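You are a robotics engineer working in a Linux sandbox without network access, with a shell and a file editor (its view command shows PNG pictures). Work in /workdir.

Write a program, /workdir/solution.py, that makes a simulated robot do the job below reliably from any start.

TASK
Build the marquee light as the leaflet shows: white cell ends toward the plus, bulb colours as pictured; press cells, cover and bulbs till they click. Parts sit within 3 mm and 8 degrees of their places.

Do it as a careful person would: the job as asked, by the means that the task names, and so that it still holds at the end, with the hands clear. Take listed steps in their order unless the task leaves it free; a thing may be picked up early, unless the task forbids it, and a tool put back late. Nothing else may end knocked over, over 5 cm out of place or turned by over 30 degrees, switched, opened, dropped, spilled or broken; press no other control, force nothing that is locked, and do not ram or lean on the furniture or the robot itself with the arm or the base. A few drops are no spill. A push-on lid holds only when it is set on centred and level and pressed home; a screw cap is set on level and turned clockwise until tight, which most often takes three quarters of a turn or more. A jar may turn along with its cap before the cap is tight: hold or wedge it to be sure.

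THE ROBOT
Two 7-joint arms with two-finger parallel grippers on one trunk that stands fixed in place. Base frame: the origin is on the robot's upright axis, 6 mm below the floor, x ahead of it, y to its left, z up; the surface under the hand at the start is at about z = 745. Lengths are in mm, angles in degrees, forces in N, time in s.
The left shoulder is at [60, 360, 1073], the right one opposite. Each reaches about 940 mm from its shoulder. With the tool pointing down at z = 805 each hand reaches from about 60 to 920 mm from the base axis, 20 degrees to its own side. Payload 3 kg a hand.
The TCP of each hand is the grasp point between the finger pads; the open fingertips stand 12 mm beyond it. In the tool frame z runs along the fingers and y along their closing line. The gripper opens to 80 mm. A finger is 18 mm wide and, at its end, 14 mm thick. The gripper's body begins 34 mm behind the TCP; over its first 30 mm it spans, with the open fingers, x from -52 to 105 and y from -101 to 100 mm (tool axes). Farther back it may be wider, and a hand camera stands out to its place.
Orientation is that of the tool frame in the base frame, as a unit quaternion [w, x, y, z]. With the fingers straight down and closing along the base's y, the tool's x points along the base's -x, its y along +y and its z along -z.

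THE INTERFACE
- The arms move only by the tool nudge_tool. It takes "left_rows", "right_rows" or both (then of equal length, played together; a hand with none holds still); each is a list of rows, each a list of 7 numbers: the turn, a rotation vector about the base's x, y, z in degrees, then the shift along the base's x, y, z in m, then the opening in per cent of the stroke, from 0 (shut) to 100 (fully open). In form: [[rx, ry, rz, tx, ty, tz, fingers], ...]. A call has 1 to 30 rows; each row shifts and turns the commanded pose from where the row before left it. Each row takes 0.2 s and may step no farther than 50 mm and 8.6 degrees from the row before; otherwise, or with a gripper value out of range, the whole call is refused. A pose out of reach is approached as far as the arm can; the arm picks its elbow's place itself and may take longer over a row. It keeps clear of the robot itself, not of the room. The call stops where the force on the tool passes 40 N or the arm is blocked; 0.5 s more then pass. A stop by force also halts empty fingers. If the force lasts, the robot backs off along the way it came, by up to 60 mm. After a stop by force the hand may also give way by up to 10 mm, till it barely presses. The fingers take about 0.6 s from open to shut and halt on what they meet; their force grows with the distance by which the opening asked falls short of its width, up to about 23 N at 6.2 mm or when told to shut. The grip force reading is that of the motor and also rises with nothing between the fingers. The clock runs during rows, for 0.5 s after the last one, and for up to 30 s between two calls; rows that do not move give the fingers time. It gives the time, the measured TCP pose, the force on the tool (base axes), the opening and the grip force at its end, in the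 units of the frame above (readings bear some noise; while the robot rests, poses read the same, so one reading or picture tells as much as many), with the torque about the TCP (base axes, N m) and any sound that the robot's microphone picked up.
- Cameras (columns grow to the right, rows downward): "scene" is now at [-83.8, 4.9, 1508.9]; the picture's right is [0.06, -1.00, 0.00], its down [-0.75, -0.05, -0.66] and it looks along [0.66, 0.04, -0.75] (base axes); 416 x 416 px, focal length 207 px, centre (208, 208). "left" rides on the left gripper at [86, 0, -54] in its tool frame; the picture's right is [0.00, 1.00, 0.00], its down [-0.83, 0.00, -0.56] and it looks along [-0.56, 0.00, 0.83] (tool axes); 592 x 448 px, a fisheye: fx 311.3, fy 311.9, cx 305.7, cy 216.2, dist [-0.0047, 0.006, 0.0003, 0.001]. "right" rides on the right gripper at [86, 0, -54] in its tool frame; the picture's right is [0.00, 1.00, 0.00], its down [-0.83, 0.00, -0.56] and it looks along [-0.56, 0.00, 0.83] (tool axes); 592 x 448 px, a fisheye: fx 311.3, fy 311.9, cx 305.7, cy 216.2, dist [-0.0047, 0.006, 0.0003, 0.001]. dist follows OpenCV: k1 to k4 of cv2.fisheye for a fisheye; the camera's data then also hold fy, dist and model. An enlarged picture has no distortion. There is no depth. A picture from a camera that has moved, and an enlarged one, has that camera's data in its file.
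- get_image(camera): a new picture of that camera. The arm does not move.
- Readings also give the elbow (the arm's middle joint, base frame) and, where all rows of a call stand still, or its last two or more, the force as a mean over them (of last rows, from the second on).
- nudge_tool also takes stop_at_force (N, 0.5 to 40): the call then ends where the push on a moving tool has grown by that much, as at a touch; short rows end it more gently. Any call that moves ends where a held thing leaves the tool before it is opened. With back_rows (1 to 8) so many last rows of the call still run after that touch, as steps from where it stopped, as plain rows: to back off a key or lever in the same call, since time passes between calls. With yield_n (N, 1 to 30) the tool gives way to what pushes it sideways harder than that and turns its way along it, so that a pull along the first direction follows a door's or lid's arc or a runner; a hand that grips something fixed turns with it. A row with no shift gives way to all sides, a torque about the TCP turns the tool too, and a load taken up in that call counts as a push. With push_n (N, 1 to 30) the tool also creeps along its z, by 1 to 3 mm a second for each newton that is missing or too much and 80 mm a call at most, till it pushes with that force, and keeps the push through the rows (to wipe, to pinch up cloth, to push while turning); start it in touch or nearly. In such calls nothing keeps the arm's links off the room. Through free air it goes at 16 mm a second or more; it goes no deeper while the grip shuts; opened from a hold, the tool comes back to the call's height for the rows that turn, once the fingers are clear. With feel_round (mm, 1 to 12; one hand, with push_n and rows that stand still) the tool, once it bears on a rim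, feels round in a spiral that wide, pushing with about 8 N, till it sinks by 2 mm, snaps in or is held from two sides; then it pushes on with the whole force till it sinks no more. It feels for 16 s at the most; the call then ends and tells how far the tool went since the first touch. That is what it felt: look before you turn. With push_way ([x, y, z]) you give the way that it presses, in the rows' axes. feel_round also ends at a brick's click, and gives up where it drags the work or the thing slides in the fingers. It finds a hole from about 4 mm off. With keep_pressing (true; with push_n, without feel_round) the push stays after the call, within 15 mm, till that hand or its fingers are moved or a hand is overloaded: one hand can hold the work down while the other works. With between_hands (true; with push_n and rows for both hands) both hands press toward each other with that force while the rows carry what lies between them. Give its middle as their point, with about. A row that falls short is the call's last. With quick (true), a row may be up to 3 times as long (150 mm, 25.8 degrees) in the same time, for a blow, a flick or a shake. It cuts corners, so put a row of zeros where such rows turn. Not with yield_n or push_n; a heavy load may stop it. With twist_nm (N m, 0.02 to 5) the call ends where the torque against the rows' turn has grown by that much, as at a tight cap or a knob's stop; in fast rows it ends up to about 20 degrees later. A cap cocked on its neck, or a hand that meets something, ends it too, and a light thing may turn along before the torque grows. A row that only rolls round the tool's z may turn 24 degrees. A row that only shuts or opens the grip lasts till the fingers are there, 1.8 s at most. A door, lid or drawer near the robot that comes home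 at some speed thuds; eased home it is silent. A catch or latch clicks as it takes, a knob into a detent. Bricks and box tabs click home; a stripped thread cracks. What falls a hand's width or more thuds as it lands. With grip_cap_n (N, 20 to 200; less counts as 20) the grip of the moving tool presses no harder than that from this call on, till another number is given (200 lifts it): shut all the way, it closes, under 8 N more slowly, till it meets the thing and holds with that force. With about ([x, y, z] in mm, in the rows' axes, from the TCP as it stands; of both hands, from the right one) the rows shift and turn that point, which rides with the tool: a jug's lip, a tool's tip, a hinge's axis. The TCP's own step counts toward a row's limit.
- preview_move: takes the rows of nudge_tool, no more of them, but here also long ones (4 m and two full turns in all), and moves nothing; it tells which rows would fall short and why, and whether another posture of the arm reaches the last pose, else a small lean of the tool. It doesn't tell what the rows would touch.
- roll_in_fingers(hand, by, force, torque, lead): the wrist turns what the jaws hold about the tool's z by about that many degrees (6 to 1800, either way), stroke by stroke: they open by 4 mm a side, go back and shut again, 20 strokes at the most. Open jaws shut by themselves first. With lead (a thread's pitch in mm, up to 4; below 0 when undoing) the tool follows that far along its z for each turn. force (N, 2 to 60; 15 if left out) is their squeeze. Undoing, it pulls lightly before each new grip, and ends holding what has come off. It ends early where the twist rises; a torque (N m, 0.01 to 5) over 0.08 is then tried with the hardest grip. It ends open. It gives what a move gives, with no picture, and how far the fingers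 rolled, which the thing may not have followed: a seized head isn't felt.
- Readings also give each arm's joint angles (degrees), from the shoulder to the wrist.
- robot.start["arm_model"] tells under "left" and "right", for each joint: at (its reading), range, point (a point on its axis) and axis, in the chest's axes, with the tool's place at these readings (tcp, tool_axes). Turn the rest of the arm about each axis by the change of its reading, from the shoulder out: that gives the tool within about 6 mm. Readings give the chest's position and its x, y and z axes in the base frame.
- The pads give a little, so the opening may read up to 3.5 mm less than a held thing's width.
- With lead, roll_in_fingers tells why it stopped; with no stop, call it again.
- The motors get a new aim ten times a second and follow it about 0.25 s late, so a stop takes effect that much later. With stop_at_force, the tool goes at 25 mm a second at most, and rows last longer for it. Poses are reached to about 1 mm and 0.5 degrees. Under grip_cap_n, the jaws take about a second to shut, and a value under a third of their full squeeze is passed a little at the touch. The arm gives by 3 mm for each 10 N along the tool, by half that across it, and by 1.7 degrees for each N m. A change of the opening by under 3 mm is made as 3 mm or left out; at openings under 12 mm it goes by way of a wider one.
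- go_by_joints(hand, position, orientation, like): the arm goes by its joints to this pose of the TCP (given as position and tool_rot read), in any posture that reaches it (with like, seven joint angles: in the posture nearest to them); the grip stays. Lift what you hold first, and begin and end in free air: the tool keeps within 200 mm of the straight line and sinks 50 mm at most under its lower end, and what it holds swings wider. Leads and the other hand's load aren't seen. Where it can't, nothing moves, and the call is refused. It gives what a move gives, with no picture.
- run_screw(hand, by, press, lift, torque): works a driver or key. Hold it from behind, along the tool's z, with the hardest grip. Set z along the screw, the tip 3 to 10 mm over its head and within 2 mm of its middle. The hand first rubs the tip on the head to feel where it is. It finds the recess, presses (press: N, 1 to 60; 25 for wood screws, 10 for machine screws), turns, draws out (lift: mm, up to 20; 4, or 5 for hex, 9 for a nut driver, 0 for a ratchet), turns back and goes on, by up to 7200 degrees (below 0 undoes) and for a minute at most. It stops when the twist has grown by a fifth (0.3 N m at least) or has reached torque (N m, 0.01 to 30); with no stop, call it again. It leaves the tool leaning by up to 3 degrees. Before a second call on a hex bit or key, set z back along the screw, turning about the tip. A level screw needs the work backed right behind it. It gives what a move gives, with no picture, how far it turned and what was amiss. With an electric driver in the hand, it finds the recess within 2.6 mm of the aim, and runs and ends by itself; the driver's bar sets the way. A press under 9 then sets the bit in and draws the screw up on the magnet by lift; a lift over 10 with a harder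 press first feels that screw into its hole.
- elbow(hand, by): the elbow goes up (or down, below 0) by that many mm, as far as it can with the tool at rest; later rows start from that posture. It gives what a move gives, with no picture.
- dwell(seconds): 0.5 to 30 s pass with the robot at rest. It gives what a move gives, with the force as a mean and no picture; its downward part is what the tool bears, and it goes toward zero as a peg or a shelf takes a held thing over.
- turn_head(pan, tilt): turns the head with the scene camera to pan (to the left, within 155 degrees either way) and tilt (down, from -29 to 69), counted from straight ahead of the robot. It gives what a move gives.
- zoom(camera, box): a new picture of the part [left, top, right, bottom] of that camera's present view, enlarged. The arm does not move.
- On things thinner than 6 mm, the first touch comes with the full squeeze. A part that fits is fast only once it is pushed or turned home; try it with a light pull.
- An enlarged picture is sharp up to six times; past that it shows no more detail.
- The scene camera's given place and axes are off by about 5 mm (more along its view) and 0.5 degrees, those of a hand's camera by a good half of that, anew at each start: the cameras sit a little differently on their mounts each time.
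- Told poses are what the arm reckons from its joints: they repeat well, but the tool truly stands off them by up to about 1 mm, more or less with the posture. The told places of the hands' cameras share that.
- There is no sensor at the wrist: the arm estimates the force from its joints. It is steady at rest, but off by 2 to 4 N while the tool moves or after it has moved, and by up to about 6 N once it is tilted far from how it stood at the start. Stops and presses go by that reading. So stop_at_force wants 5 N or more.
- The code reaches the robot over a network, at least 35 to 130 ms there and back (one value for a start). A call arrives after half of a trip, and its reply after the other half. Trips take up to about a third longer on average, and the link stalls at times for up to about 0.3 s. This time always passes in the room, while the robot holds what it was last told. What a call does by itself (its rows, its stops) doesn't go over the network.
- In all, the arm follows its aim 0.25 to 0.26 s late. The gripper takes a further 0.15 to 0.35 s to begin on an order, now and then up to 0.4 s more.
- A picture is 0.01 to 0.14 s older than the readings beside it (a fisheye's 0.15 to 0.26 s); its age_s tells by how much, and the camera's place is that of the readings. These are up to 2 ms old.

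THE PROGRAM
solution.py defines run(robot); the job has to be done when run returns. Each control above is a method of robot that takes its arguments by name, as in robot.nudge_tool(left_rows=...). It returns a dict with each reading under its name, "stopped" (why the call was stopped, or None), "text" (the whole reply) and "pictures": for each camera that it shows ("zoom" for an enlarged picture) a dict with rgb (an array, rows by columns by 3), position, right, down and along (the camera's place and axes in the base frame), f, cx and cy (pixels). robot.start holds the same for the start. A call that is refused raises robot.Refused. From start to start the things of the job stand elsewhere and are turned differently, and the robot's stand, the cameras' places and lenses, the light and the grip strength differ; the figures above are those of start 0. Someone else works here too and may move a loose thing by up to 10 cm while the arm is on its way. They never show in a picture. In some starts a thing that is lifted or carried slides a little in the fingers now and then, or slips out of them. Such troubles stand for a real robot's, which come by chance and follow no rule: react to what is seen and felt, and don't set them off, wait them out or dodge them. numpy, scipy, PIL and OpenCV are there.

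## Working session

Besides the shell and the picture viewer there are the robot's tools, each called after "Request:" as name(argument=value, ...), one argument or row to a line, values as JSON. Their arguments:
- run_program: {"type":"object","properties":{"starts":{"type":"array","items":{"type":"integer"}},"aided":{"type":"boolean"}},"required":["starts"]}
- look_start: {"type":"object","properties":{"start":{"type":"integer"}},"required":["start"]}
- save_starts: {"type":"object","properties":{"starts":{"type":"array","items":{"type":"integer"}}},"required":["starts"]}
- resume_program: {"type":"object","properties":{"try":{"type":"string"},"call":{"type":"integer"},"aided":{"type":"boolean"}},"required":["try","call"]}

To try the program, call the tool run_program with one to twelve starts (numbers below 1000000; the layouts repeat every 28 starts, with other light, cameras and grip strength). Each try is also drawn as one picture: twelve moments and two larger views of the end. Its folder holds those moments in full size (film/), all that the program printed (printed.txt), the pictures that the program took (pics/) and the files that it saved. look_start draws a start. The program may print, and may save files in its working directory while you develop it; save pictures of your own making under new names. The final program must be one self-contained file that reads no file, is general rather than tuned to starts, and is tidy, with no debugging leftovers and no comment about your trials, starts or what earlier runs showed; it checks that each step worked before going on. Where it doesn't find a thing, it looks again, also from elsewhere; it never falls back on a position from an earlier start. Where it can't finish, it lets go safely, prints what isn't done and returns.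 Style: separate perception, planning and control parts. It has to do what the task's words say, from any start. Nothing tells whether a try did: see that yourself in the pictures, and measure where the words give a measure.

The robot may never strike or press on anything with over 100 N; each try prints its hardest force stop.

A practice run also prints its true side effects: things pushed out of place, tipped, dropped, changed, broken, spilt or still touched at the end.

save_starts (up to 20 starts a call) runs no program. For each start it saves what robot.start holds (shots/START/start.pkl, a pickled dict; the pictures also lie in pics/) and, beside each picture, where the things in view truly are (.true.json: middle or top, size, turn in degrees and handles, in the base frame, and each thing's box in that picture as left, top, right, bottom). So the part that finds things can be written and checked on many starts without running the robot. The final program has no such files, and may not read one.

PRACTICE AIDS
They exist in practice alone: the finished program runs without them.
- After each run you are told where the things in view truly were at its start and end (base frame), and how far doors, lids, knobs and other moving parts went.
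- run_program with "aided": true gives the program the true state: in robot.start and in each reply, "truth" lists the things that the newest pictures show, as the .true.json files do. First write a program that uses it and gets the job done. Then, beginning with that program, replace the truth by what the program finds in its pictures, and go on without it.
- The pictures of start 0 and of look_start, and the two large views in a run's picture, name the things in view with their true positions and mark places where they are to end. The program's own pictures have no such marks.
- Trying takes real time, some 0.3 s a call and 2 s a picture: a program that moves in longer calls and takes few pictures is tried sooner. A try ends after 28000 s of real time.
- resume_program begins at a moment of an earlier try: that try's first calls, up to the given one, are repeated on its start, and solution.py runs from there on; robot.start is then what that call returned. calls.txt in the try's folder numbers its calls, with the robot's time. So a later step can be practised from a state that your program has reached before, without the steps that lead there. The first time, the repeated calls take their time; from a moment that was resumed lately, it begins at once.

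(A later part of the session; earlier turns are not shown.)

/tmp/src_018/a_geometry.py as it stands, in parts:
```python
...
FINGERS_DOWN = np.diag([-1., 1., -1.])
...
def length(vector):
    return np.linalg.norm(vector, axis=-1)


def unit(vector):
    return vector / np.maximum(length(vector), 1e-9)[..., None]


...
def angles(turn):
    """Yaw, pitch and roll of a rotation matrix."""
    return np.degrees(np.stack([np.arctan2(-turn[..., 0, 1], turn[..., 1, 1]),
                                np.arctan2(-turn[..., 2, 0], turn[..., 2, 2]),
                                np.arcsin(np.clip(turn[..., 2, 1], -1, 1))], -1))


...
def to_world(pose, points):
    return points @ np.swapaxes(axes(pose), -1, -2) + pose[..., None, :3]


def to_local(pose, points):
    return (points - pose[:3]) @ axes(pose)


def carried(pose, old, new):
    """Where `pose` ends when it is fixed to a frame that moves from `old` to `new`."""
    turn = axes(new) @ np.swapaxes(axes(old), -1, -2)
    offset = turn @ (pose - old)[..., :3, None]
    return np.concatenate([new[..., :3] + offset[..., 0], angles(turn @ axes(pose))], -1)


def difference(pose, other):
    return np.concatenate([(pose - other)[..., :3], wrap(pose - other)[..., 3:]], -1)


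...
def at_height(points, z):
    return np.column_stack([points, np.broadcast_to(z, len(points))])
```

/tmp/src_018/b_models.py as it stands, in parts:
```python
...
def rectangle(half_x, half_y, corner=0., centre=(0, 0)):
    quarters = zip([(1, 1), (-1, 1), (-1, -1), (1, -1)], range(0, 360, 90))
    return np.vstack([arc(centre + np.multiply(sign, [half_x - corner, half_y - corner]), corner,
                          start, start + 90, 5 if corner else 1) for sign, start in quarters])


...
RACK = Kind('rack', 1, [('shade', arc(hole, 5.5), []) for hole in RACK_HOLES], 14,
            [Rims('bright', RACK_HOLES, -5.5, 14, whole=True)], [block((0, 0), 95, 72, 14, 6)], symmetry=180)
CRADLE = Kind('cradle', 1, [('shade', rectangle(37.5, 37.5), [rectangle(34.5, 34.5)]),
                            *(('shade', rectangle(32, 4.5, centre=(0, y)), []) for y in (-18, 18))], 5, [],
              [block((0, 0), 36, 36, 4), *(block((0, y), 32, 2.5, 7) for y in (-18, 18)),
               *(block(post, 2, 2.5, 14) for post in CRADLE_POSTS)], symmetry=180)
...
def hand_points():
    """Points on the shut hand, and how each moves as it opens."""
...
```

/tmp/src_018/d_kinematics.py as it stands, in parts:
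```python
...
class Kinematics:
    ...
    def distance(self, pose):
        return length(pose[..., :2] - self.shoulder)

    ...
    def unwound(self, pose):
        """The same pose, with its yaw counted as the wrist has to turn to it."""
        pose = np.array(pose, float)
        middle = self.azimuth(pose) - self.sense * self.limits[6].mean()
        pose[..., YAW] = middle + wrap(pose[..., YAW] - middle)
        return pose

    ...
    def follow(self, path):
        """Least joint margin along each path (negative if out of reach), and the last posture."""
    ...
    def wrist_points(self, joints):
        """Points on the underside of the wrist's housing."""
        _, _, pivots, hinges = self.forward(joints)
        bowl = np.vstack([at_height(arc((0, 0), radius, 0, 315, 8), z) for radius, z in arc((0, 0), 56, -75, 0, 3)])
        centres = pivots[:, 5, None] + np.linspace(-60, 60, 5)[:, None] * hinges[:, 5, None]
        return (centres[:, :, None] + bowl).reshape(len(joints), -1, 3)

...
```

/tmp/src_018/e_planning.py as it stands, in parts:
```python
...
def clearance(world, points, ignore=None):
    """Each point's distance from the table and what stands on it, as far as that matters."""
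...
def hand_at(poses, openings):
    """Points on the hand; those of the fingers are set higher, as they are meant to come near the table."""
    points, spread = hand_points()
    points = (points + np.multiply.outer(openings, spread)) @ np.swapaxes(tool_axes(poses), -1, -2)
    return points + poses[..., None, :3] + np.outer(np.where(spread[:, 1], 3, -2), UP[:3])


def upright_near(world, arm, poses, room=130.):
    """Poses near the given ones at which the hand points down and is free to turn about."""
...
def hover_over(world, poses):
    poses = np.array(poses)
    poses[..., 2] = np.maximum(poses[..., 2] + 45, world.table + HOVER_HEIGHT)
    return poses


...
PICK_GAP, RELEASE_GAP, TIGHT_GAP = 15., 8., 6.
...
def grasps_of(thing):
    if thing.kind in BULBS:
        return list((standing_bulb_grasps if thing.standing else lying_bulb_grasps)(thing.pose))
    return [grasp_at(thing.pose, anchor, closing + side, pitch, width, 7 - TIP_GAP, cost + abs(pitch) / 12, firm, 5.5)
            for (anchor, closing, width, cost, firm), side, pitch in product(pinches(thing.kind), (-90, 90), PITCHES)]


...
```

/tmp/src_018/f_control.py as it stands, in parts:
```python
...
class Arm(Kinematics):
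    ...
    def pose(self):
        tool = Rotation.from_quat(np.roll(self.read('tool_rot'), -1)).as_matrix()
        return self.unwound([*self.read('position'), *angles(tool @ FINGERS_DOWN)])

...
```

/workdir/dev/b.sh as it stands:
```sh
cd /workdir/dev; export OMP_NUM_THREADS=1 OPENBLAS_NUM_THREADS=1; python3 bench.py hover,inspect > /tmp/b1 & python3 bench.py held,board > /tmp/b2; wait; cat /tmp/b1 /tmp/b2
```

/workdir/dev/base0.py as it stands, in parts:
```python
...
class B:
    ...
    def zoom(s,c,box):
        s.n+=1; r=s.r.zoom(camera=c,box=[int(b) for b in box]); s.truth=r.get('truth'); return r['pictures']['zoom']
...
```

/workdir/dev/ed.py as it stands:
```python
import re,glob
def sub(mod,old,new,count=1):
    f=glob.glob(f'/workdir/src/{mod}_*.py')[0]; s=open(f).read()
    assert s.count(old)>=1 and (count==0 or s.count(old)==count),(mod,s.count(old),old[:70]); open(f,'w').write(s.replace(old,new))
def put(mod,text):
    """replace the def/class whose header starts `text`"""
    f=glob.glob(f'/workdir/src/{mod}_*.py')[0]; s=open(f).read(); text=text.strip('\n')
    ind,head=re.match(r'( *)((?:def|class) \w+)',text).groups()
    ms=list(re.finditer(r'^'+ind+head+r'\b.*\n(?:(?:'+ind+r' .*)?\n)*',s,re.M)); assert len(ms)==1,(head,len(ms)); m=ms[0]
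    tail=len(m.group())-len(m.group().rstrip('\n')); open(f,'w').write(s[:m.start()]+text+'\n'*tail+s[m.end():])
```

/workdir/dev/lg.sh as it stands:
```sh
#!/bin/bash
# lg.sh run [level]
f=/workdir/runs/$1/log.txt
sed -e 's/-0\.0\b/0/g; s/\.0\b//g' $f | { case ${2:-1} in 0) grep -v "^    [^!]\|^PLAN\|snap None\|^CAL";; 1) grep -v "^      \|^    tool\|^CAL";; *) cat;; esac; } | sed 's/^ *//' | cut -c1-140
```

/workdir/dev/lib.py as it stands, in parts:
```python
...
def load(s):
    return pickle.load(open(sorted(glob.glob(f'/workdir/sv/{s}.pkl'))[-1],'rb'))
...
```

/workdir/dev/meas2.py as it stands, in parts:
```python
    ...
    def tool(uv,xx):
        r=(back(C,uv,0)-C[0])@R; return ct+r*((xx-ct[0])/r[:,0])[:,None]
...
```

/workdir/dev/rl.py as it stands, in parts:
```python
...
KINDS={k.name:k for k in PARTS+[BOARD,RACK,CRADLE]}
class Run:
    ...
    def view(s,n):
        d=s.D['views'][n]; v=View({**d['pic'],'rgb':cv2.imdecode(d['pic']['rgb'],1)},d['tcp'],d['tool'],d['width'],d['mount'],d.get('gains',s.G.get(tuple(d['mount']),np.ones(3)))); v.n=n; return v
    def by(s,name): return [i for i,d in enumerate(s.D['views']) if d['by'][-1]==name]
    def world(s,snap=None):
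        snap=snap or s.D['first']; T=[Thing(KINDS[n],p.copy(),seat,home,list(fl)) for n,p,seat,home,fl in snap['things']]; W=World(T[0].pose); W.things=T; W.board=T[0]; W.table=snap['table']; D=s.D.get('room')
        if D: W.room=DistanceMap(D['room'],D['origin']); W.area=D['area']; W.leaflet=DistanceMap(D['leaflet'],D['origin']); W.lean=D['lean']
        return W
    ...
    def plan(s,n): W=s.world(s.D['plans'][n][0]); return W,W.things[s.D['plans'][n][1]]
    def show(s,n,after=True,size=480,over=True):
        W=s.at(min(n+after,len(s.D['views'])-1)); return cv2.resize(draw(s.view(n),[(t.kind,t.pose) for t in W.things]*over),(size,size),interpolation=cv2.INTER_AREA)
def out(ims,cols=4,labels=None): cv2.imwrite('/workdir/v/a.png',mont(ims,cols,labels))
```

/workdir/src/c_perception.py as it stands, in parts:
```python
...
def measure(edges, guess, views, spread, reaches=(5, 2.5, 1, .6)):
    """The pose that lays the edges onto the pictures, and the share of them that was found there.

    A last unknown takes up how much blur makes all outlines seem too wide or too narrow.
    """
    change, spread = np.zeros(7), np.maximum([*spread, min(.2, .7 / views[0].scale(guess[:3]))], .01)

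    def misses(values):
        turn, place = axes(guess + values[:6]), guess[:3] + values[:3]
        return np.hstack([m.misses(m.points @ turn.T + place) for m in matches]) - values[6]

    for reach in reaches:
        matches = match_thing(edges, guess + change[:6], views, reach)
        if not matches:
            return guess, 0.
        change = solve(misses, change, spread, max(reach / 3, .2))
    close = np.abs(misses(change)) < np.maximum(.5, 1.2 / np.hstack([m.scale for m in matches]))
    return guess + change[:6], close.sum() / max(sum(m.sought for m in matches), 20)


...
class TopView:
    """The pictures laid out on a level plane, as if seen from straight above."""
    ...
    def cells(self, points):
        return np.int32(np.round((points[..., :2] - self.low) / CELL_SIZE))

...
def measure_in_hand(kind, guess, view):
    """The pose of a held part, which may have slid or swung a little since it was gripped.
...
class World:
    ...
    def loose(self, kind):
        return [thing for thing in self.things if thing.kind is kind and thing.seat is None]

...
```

```bash
cd /workdir/dev && cat > f7.py <<'EOF'
from ed import *
sub('c','''    return guess + change[:6], close.sum() / max(sum(m.sought for m in matches), 20)
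''','''    worth = np.hstack([np.full(len(m.points), min(1, 30 / m.sought)) for m in matches])
    return guess + change[:6], close @ worth / max(sum(min(m.sought, 30) for m in matches), 20)
''')
EOF
python3 f7.py; sh b.sh; cat > t21.py <<'EOF'
from rl import *
for cat,name,n,kn,pose,*rest in pickle.load(open('bench.pk','rb')):
    if cat=='held' and 'bulb' in kn and rest[0]==0:
        R=Run(name); v=R.view(n); hand=np.array([*v.tcp,*angles(v.tool@FINGERS_DOWN)]); g=carried(pose,np.zeros(6),hand); p,s=measure_in_hand(KINDS[kn],g,v); print(name[9:],n,(p-g)[:3]@v.tool,difference(p,g)[3:],rest[1])
EOF
python3 t21.py
```

```text
hover cell            n25  sup 0.85 0.59 30:18   dev 0.7 4.7 43:18   conv 0.0 0.2 false 0.28
hover cover           n6   sup 0.96 0.84 29:30   dev 0.9 1.6 35:34   conv 0.1 0.3 false 0.80
hover numeral five    n8   sup 0.89 0.72 29:37   dev 0.7 1.6 35:39   conv 0.0 0.1 false 0.09
hover numeral one     n7   sup 0.95 0.76 30:49   dev 0.7 1.2 29:42   conv 0.0 0.5 false 0.34
hover pink bulb       n39  sup 1.00 0.84 35:51   dev 0.7 2.5 54:71   conv 0.0 0.2 false 0.23
hover teal bulb       n11  sup 1.00 1.00 29:94   dev 1.3 2.8 54:167  conv 0.0 0.1 false 0.12
hover yellow bulb     n29  sup 1.00 0.41 35:96   dev 0.9 2.7 35:108  conv 0.0 0.1 false 0.18
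inspect               n48  sup 0.94 0.78 35:97   dev 0.6 4.2 54:69   conv 0.0 0.0 false 0.26
board                 n92  sup 0.88 0.45 40:53   dev 0.7 2.9 35:91   conv 0.0 0.1 false 0.41
held cell             n17  sup 0.88 0.30 43:31   dev 0.7 1.7 54:27   conv 0.8 4.1 false 0.34
held cover            n6   sup 0.91 0.69 30:32   dev 0.8 1.4 35:36   conv 0.1 1.8 false 0.25
held numeral five     n6   sup 0.81 0.78 29:39   dev 1.3 2.1 35:43   conv 0.0 0.0 false 0.17
held numeral one      n7   sup 0.96 0.65 29:44   dev 0.6 1.8 54:49   conv 0.1 2.2 false 0.14
held pink bulb0       n7   sup 1.00 0.97 40:45   dev 0.8 1.3 32:69   conv 0.5 0.6 false 0.24
held pink bulb180     n19  sup 1.00 0.85 35:70   dev 0.3 0.7 35:70   conv 0.6 1.1 false 0.44
held teal bulb0       n1   sup 0.84 0.84 54:174  dev 1.0 1.0 54:174  conv 0.7 0.7 false 0.00
held teal bulb180     n7   sup 0.97 0.88 54:152  dev 0.3 0.5 54:159  conv 0.6 0.6 false 0.28
held yellow bulb0     n2   sup 0.91 0.85 35:110  dev 2.3 3.3 35:110  conv 3.4 6.3 false 0.35
held yellow bulb180   n15  sup 0.90 0.72 54:104  dev 0.3 1.1 54:104  conv 0.6 1.1 false 0.21
29 59 [-0.13  0.23 -0.72] [-0.06  0.    0.43] 1
29 64 [-0.19  0.13 -1.08] [-0.04  0.    0.13] 1
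30 67 [0.09 0.25 0.51] [-0.13 -0.   -0.11] 6
30 86 [-0.02  0.12 -0.12] [-0.13 -0.   -0.11] 1
32 69 [-0.23 -0.17 -1.52] [0.01 0.   0.21] 1
32 99 [-0.08  0.52 -0.45] [-0.13  0.   -0.04] 1
35 85 [-0.26  0.65 -1.37] [-0.17  0.    0.11] 2
35 110 [ 0.73 -0.16  3.67] [ 0.01  0.   -0.09] 0
40 45 [-0.2  -0.08 -1.21] [ 0.13  0.   -0.23] 3
54 174 [-0.18 -0.46 -1.07] [ 0.12 -0.   -0.  ] 1
```

```bash
cd /workdir/dev && cat > t22.py <<'EOF'
from rl import *
ims=[]
for s in (29,30,32,35,40,41,43,54,31,33,50):
    R=Run(s); W=R.world(); rack=W.loose(RACK)[0].pose; c=W.loose(CRADLE)[0].pose; V=[R.view(i) for i in R.by('survey')[:8]]; mid=rack[:2]-120*unit(rack[:2])
    top=TopView(V,mid-135,mid+135,W.table+5); im=cv2.resize(top.rgb[...,::-1],None,fx=2,fy=2)
    cv2.polylines(im,[2*top.cells(to_world(c,at_height(rectangle(42,42),0)))],True,(0,255,0)); ims.append(im.transpose(1,0,2)[::-1,::-1][:360,:360]); print(s,to_local(rack,c[:3]).round(),(c[3]-rack[3]).round())
R=Run(30); ims.append(R.show(65,size=360)); out(ims,4)
EOF
python3 t22.py
```

```text
29 [ 49. 155.  -1.] 92.0
30 [ 55. 149.  -0.] -92.0
32 [ 56. 150.  -0.] 92.0
35 [ 55. 150.  -1.] 91.0
40 [ 55. 150.  -1.] -89.0
41 [ 56. 149.  -0.] -91.0
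43 [ 62. 385.  -0.] -42.0
54 [ 12. 308.  -0.] -45.0
31 [ 56. 150.  -0.] -91.0
33 [ 35. 376.  -1.] -41.0
50 [ 56. 150.  -1.] 93.0
```

View /workdir/v/a.png

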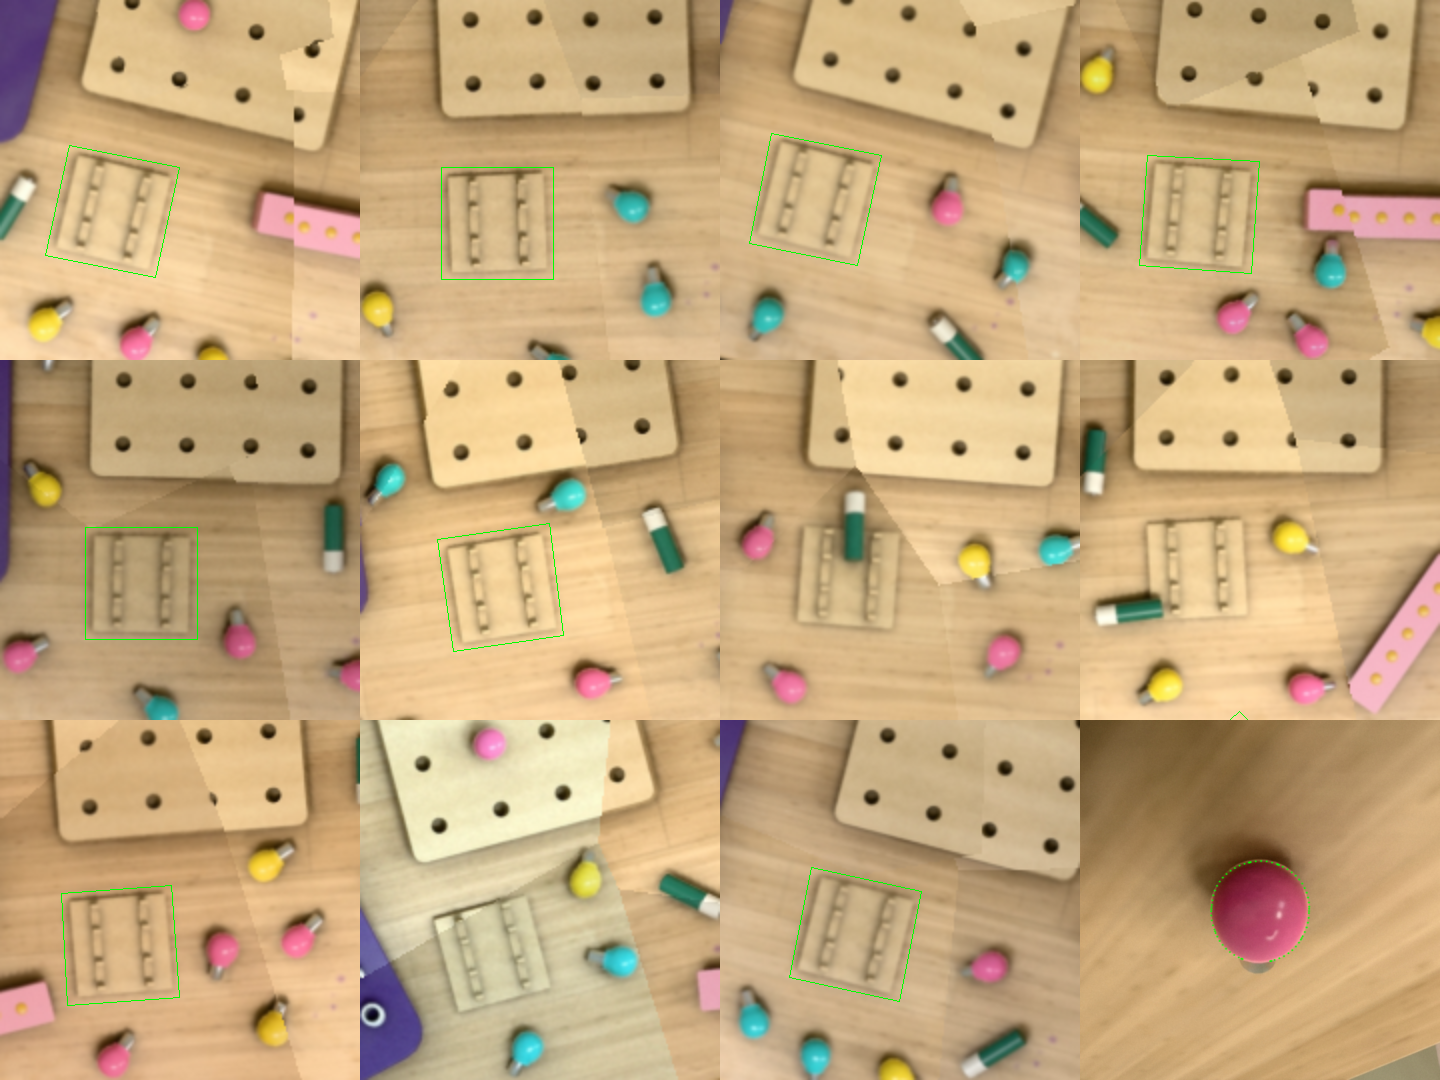

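```bash
cd /workdir && grep -n "" runs/018_start30/calls.txt | awk -F'[ :]+' '{print}' | grep -E " (69[0-9]|70[0-9])\.[0-9]" | cut -c1-150 | head -30; head -3 runs/018_start30/calls.txt | cut -c1-200; dev/lg.sh 018_start30 1 | awk '/PLAN 11/,0' | grep -v "^board\|^held\|^Not\|^Try" | head -16; dev/lg.sh 018_start40 1 | grep "PLAN 1[56]"
```

```text
406:406 690.8 s nudge_tool
407:407 694.2 s nudge_tool
408:408 697.1 s go_by_joints
409:409 698.1 s nudge_tool
410:410 698.3 s zoom
411:411 700.7 s nudge_tool
412:412 700.8 s zoom
413:413 702.5 s nudge_tool
414:414 703.7 s nudge_tool
415:415 704.8 s nudge_tool
416:416 706.6 s nudge_tool
417:417 709.0 s nudge_tool
1 2.6 s nudge_tool
2 5.6 s nudge_tool
3 5.7 s get_image
PLAN 11 664.6 pink bulb [481.9 245.6 755.1 128.8 16 0] right c=4.6 r=738 [0 0 0 0 -24 2.5 1] -> [683.9 117.9 787.2 -158.7 50 0] [-72 -44]
hover v65 [0.4 -0.5 -0.1 -1.1 0 0] 1.00
PLAN 12 824.4 pink bulb [628.5 -233.9 763 0.6 17.9 0] None
PLAN 13 858.1 pink bulb [837.3 -196.5 755.2 26.8 16 0] right c=2.8 r=795 [0 0 0 0 -24 2.5 1] -> [684.9 117.4 788 -158.7 50 0] [-72 -44]
hover v84 [0.5 -0.3 0 0.6 0 0] 1.00
check v87 pink bulb 0.90 [0.7 0.8 0.1 0.1 0 0] True
! 937.2 snap None [690.3 119.4 809.1] [-4.4 5.7 16.6] 0
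PRESS_HOME True
PLAN 14 953.6 pink bulb [481.9 251.1 755.3 77.4 16 0] left c=2.1 r=436 [0 0 0 180 50 2.5 1] -> [564.1 216.6 790.6 -92.7 -24 0] [14 86]
hover v91 [-0.1 -0.3 0 0.6 0 0] 0.97
! 1004.4 snap None [564.8 217.8 790.2] [-2.5 3.7 11.7] 20.3
PLAN 15 1034.1 pink bulb [628.9 -233.7 762.9 0.4 17.8 0] None
PLAN 16 1067.9 pink bulb [628.8 -233.6 763 0.6 17.9 0] None
PLAN 17 1101.7 pink bulb [628.7 -234.1 762.8 0.5 18.7 0] None
PLAN 18 1135.7 pink bulb [628.5 -233.9 762.9 0.1 18.4 0] None
PLAN 19 1165.8 pink bulb [628.7 -233.9 763 0.4 18.6 0] None
PLAN 15 1028.3 yellow bulb [927.5 -251.2 749.7 255.6 16 0] None
PLAN 16 1058.7 yellow bulb [926.9 -251.9 749.5 6.1 16 0] None
```

```bash
cd /workdir && cat > solution.py <<'EOF'
import numpy as np
def run(robot):
    np.set_printoptions(precision=1,suppress=True)
    P0=np.array(robot.start['right_position']); S=dict(aim=P0-[0.6,0,3.7])
    def show(tag,r): print(tag,np.array(r['right_position'])-P0+[0,0,10.7],np.array(r['right_force']),r.get('heard') or '',(r['stopped'] or '')[:150])
    def go(*ps,**k):
        rows=[]
        for p in ps:
            p=P0+p-[0,0,10.7]; d=p-S['aim']; n=int(max(1,np.ceil(np.linalg.norm(d)/2))); rows+=[[0,0,0,*(d/n/1000),0]]*n; S['aim']=p
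        return robot.nudge_tool(right_rows=rows,**k)
    robot.zoom(camera='scene',box=[160,160,240,240])
    for off in ((0,0),(1.1,0),(0,1.1),(-1.1,0),(0,-1.1),(2,0),(0,2),(-2,0),(0,-2)):
        go((*off,16),(*off,16)); show(f'{off} touch',go((*off,8.5)))
        for rad in (1.2,2.4):
            r=go(*[(off[0]+rad*np.cos(a),off[1]+rad*np.sin(a),8.5) for a in np.arange(9)*np.pi/4],(*off,8.5)); r=go((*off,6)); show(f'   wig{rad}',r)
            if r['right_position'][2]-P0[2]<-2.5: break
            go((*off,8.5))
        go((*off,16))
    robot.zoom(camera='right',box=[230,140,380,290])
EOF
```

```text
(no output)
```

Request:
resume_program(
  try="018_start30",
  call=416,
)

```text
start 30: the program ran to its end; ended at 831 s after 83 calls; force stops 0; side effects: mq bulb0 is still touched; picture: runs/019_start30/film.png
truly, at the start (base frame, mm): marquee board middle [649.0, 193.0, 759.0], turned 87.0 degrees; gold numeral one middle [641.0, 558.0, 750.0], turned -91.0 degrees; gold numeral five middle [568.0, 418.0, 750.0], turned 81.0 degrees; pink globe bulb middle [693.0, -256.0, 753.0], turned 174.0 degrees; yellow globe bulb middle [800.0, 116.0, 753.0], turned 154.0 degrees; teal globe bulb middle [532.0, -151.0, 753.0], turned 100.0 degrees; pink globe bulb middle [636.0, -234.0, 753.0], turned 37.0 degrees; yellow globe bulb middle [913.0, -99.0, 753.0], turned -3.0 degrees; teal globe bulb middle [410.0, -92.0, 753.0], turned 87.0 degrees; pink globe bulb middle [844.0, -193.0, 753.0], turned 28.0 degrees; yellow globe bulb middle [448.0, 35.0, 753.0], turned -158.0 degrees; teal globe bulb middle [466.0, -172.0, 753.0], turned 11.0 degrees; pink globe bulb middle [783.0, -174.0, 753.0], turned 15.0 degrees; yellow globe bulb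 middle [787.0, 26.0, 753.0], turned 47.0 degrees; teal globe bulb middle [472.0, 101.0, 753.0], turned -138.0 degrees; light cell middle [827.0, -112.0, 751.0], turned -50.0 degrees
truly, at the end (base frame, mm): marquee board middle [650.0, 193.0, 759.0], turned 87.0 degrees; gold numeral one middle [624.0, 112.0, 766.0], turned 87.0 degrees; gold numeral five middle [630.0, 244.0, 766.0], turned 87.0 degrees; pink globe bulb middle [689.0, 117.0, 835.0], turned -120.0 degrees; yellow globe bulb middle [800.0, 116.0, 753.0], turned 154.0 degrees; teal globe bulb middle [532.0, -151.0, 753.0], turned 100.0 degrees; pink globe bulb middle [636.0, -234.0, 753.0], turned 37.0 degrees; yellow globe bulb middle [913.0, -99.0, 753.0], turned -3.0 degrees; teal globe bulb middle [410.0, -92.0, 753.0], turned 87.0 degrees; pink globe bulb middle [844.0, -193.0, 753.0], turned 28.0 degrees; yellow globe bulb middle [448.0, 35.0, 753.0], turned -158.0 degrees; teal globe bulb middle [466.0, -172.0, 753.0], turned 11.0 degrees; pink globe bulb middle [560.0, 126.0, 779.0], turned 158.0 degrees; yellow globe bulb middle [787.0, 26.0, 753.0], turned 47.0 degrees; teal globe bulb middle [472.0, 101.0, 753.0], turned -138.0 degrees; light cell middle [738.0, 160.0, 767.0], turned 86.0 degrees
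(0, 0) touch [ 0.2  0.1 12.3] [0.5 1.2 0.9]  
   wig1.2 [ 0.3 -0.1 10. ] [0.1 0.9 1. ]  
   wig2.4 [0.7 1.  9.6] [0.  1.4 1. ]  
(1.1, 0) touch [ 1.8  0.5 12.7] [-1.1  1.3  0.1]  
   wig1.2 [ 1.7  0.3 10. ] [-0.2  1.8  1.1]  
   wig2.4 [ 1.2  0.7 10.2] [0.2 2.7 0.6]  
(0, 1.1) touch [ 0.5  1.5 12.2] [-0.6  1.5  0.8]  
   wig1.2 [ 0.6  1.2 10.2] [-0.7  1.7  0.8]  
   wig2.4 [ 0.8  1.1 10.2] [0.1 1.8 1.3]  
(-1.1, 0) touch [-0.3  0.5 12.4] [0.6 2.  1.5]  
   wig1.2 [-0.5 -0.1  9.9] [-0.1  1.9  0.3]  
   wig2.4 [-0.8  0.5  9.7] [0.8 1.6 0.2]  
(0, -1.1) touch [ 0.8 -0.9 12.3] [-0.3  1.6  1.1]  
   wig1.2 [ 0.6 -1.2 10.4] [0.3 1.  0.8]  
   wig2.4 [ 0.3 -0.8  9.4] [0.3 1.3 1. ]  
(2, 0) touch [ 2.4  0.5 12.4] [0.4 1.3 1.5]  
   wig1.2 [2.4 0.4 9.9] [-0.5  1.6  1.2]  
   wig2.4 [ 2.5 -0.2  9.7] [0.8 1.9 1.1]  
(0, 2) touch [ 0.4  2.1 12.6] [1.  2.6 0.9]  
   wig1.2 [0.4 1.9 9.9] [0.5 2.8 0.4]  
   wig2.4 [ 0.4  2.5 10. ] [-0.7  1.6  0.5]  
(-2, 0) touch [-1.5  0.  11.6] [-1.   1.7  0.5]  
   wig1.2 [-1.6  0.6 10.4] [-0.6  1.5 -0.6]  
   wig2.4 [-1.3  0.1 10.2] [-0.8  2.   0.7]  
(0, -2) touch [ 0.3 -2.  12.5] [-0.7  2.5  0.8]  
   wig1.2 [ 0.4 -2.   9.8] [-0.8  2.   1.3]  
   wig2.4 [ 0.8 -1.4 10.5] [-1.   1.9  0.6]
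```

Request:
resume_program(
  try="018_start30",
  call=415,
)

```text
start 30: the program ran to its end; ended at 799 s after 62 calls; force stops 0; side effects: mq bulb0 is still touched; picture: runs/020_start30/film.png
truly, at the start (base frame, mm): marquee board middle [649.0, 193.0, 759.0], turned 87.0 degrees; gold numeral one middle [641.0, 558.0, 750.0], turned -91.0 degrees; gold numeral five middle [568.0, 418.0, 750.0], turned 81.0 degrees; pink globe bulb middle [693.0, -256.0, 753.0], turned 174.0 degrees; yellow globe bulb middle [800.0, 116.0, 753.0], turned 154.0 degrees; teal globe bulb middle [532.0, -151.0, 753.0], turned 100.0 degrees; pink globe bulb middle [636.0, -234.0, 753.0], turned 37.0 degrees; yellow globe bulb middle [913.0, -99.0, 753.0], turned -3.0 degrees; teal globe bulb middle [410.0, -92.0, 753.0], turned 87.0 degrees; pink globe bulb middle [844.0, -193.0, 753.0], turned 28.0 degrees; yellow globe bulb middle [448.0, 35.0, 753.0], turned -158.0 degrees; teal globe bulb middle [466.0, -172.0, 753.0], turned 11.0 degrees; pink globe bulb middle [783.0, -174.0, 753.0], turned 15.0 degrees; yellow globe bulb middle [787.0, 26.0, 753.0], turned 47.0 degrees; teal globe bulb middle [472.0, 101.0, 753.0], turned -138.0 degrees; light cell middle [827.0, -112.0, 751.0], turned -50.0 degrees
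truly, at the end (base frame, mm): marquee board middle [650.0, 193.0, 759.0], turned 87.0 degrees; gold numeral one middle [624.0, 111.0, 766.0], turned 87.0 degrees; gold numeral five middle [630.0, 243.0, 766.0], turned 87.0 degrees; pink globe bulb middle [689.0, 117.0, 798.0], turned -115.0 degrees; yellow globe bulb middle [800.0, 116.0, 753.0], turned 154.0 degrees; teal globe bulb middle [532.0, -151.0, 753.0], turned 100.0 degrees; pink globe bulb middle [636.0, -234.0, 753.0], turned 37.0 degrees; yellow globe bulb middle [913.0, -99.0, 753.0], turned -3.0 degrees; teal globe bulb middle [410.0, -92.0, 753.0], turned 87.0 degrees; pink globe bulb middle [844.0, -193.0, 753.0], turned 28.0 degrees; yellow globe bulb middle [448.0, 35.0, 753.0], turned -158.0 degrees; teal globe bulb middle [466.0, -172.0, 753.0], turned 11.0 degrees; pink globe bulb middle [560.0, 125.0, 779.0], turned 158.0 degrees; yellow globe bulb middle [787.0, 26.0, 753.0], turned 47.0 degrees; teal globe bulb middle [472.0, 101.0, 753.0], turned -138.0 degrees; light cell middle [738.0, 160.0, 767.0], turned 86.0 degrees
(0, 0) touch [-0.2  0.1 10.5] [0.2 1.1 4.9]  
   wig1.2 [ 0.5  0.4 10.5] [1.8 1.1 7.8]  
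   wig2.4 [ 1.5 -0.4 10.3] [1.8 2.2 8. ]  
(1.1, 0) touch [ 1.2 -0.1 10.5] [-0.6  0.2  5. ]  
   wig1.2 [1.6 0.8 9.8] [0.2 2.2 8.1]  
   wig2.4 [1.1 0.3 6. ] [0.6 3.5 0.8]  
(0, 1.1) touch [0.6 0.7 8.7] [1.  0.5 1.3]  
   wig1.2 [0.5 1.  6.6] [-0.1  0.7  1.4]  
(-1.1, 0) touch [-0.5 -0.3  9.5] [2.1 2.8 3.3]  
   wig1.2 [-0.9 -0.3  5.5] [1.1 2.2 0.7]  
(0, -1.1) touch [-0.1 -0.8  9.3] [-0.8  2.3  2.3]  
   wig1.2 [-0.4 -0.3  5.6] [-2.1  3.9  1.1]  
(2, 0) touch [ 1.1 -0.2  9.5] [-1.1  1.1  2.9]  
   wig1.2 [2.2 0.2 6.3] [0.4 1.5 0.7]  
(0, 2) touch [ 0.2  1.7 10.6] [-0.2  0.5  5.2]  
   wig1.2 [1.4 0.9 8.1] [ 3.2 -0.9  4.1]  
(-2, 0) touch [-1.8  0.1 10.6] [0.5 1.1 5. ]  
   wig1.2 [-1.5  0.  10.5] [0.2 0.3 8.1]  
   wig2.4 [-0.2 -0.8  9.9] [ 0.1 -0.2  8.7]  
(0, -2) touch [ 0.4 -2.3 10.1] [-0.4  1.6  4.8]  
   wig1.2 [ 0.7 -2.  10. ] [-1.   1.   8.7]  
   wig2.4 [ 0.6 -1.8  9.8] [-0.3  0.9  8.8]
```

```bash
cd /workdir/dev && cat > why.py <<'EOF'
from rl import *
def why(W,arms,th,n=6):
    G=grasps_of(th); T=np.array([g.tool for g in G]); P=hand_at(T,np.array([g.width+TIGHT_GAP for g in G])); C=clearance(W,P,th); arm=min(arms,key=lambda a:a.distance(th.pose))
    U=arm.unwound(T); st,hv=upright_near(W,arm,U),hover_over(W,U); M,J=arm.follow([st,hv,U]); Wr=clearance(W,arm.wrist_points(J),th).min(1); Mid=clearance(W,hand_at((st+hv)/2,40.),th).min(1)
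    print(th.kind.name,th.pose,W.table,'r',arm.distance(th.pose))
    for i in np.argsort(-np.minimum(C.min(1),Wr)+100*(M<2))[:n]: print('  ',np.round(G[i].style,0),'clear %.1f margin %.1f wrist %.0f mid %.0f'%(C[i].min(),M[i],Wr[i],Mid[i]),hand_points()[0][C[i].argmin()],P[i,C[i].argmin()].round())
    for t in W.things:
        if length(t.pose[:2]-th.pose[:2])<t.kind.size+110 and t is not th: print('   near',t.kind.name,t.pose.round())
if __name__=='__main__':
    R=Run(sys.argv[1]); W,th=R.plan(int(sys.argv[2])); why(W,R.arms,th)
EOF
python3 why.py 018_start40 16; python3 -c "
from rl import *
R=Run('018_start40'); L=[n for n in R.by('look_at') if R.D['views'][n]['by'][0]=='advance'][-8:-5]; out([R.show(n,size=440) for n in L],3)"
```

```text
yellow bulb [ 926.87 -251.88  749.49    6.08   16.      0.  ] 738.4646568178842 r 873.8049545288001
   [  0.   0.   0. 180.  50.   2.   1.] clear -8.0 margin 16.1 wrist 46 mid 34 [ 20.  -88.4 -37. ] [ 899. -166.  792.]
   [  0.   0.   0. 180.  45.   2.   1.] clear -8.0 margin 17.7 wrist 81 mid 32 [  0.  -88.4 -37. ] [ 889. -167.  779.]
   [  0.   0.   0. 180.  40.   2.   1.] clear -8.0 margin 18.3 wrist 114 mid 29 [  0.  -88.4 -37. ] [ 892. -167.  782.]
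   [  0.   0.   0.   0. -29.   2.   1.] clear -8.0 margin 12.1 wrist 90 mid 23 [-31.   88.4 -50. ] [ 920. -164.  812.]
   [  0.   0.   0. 180.  36.   2.   0.] clear -8.0 margin 17.8 wrist 107 mid 27 [  0.  -88.4 -37. ] [ 895. -166.  783.]
   [  0.   0.   0. 180.  50.   2.   0.] clear -8.0 margin 16.1 wrist 46 mid 34 [ 20.  -88.4 -37. ] [ 899. -166.  792.]
```

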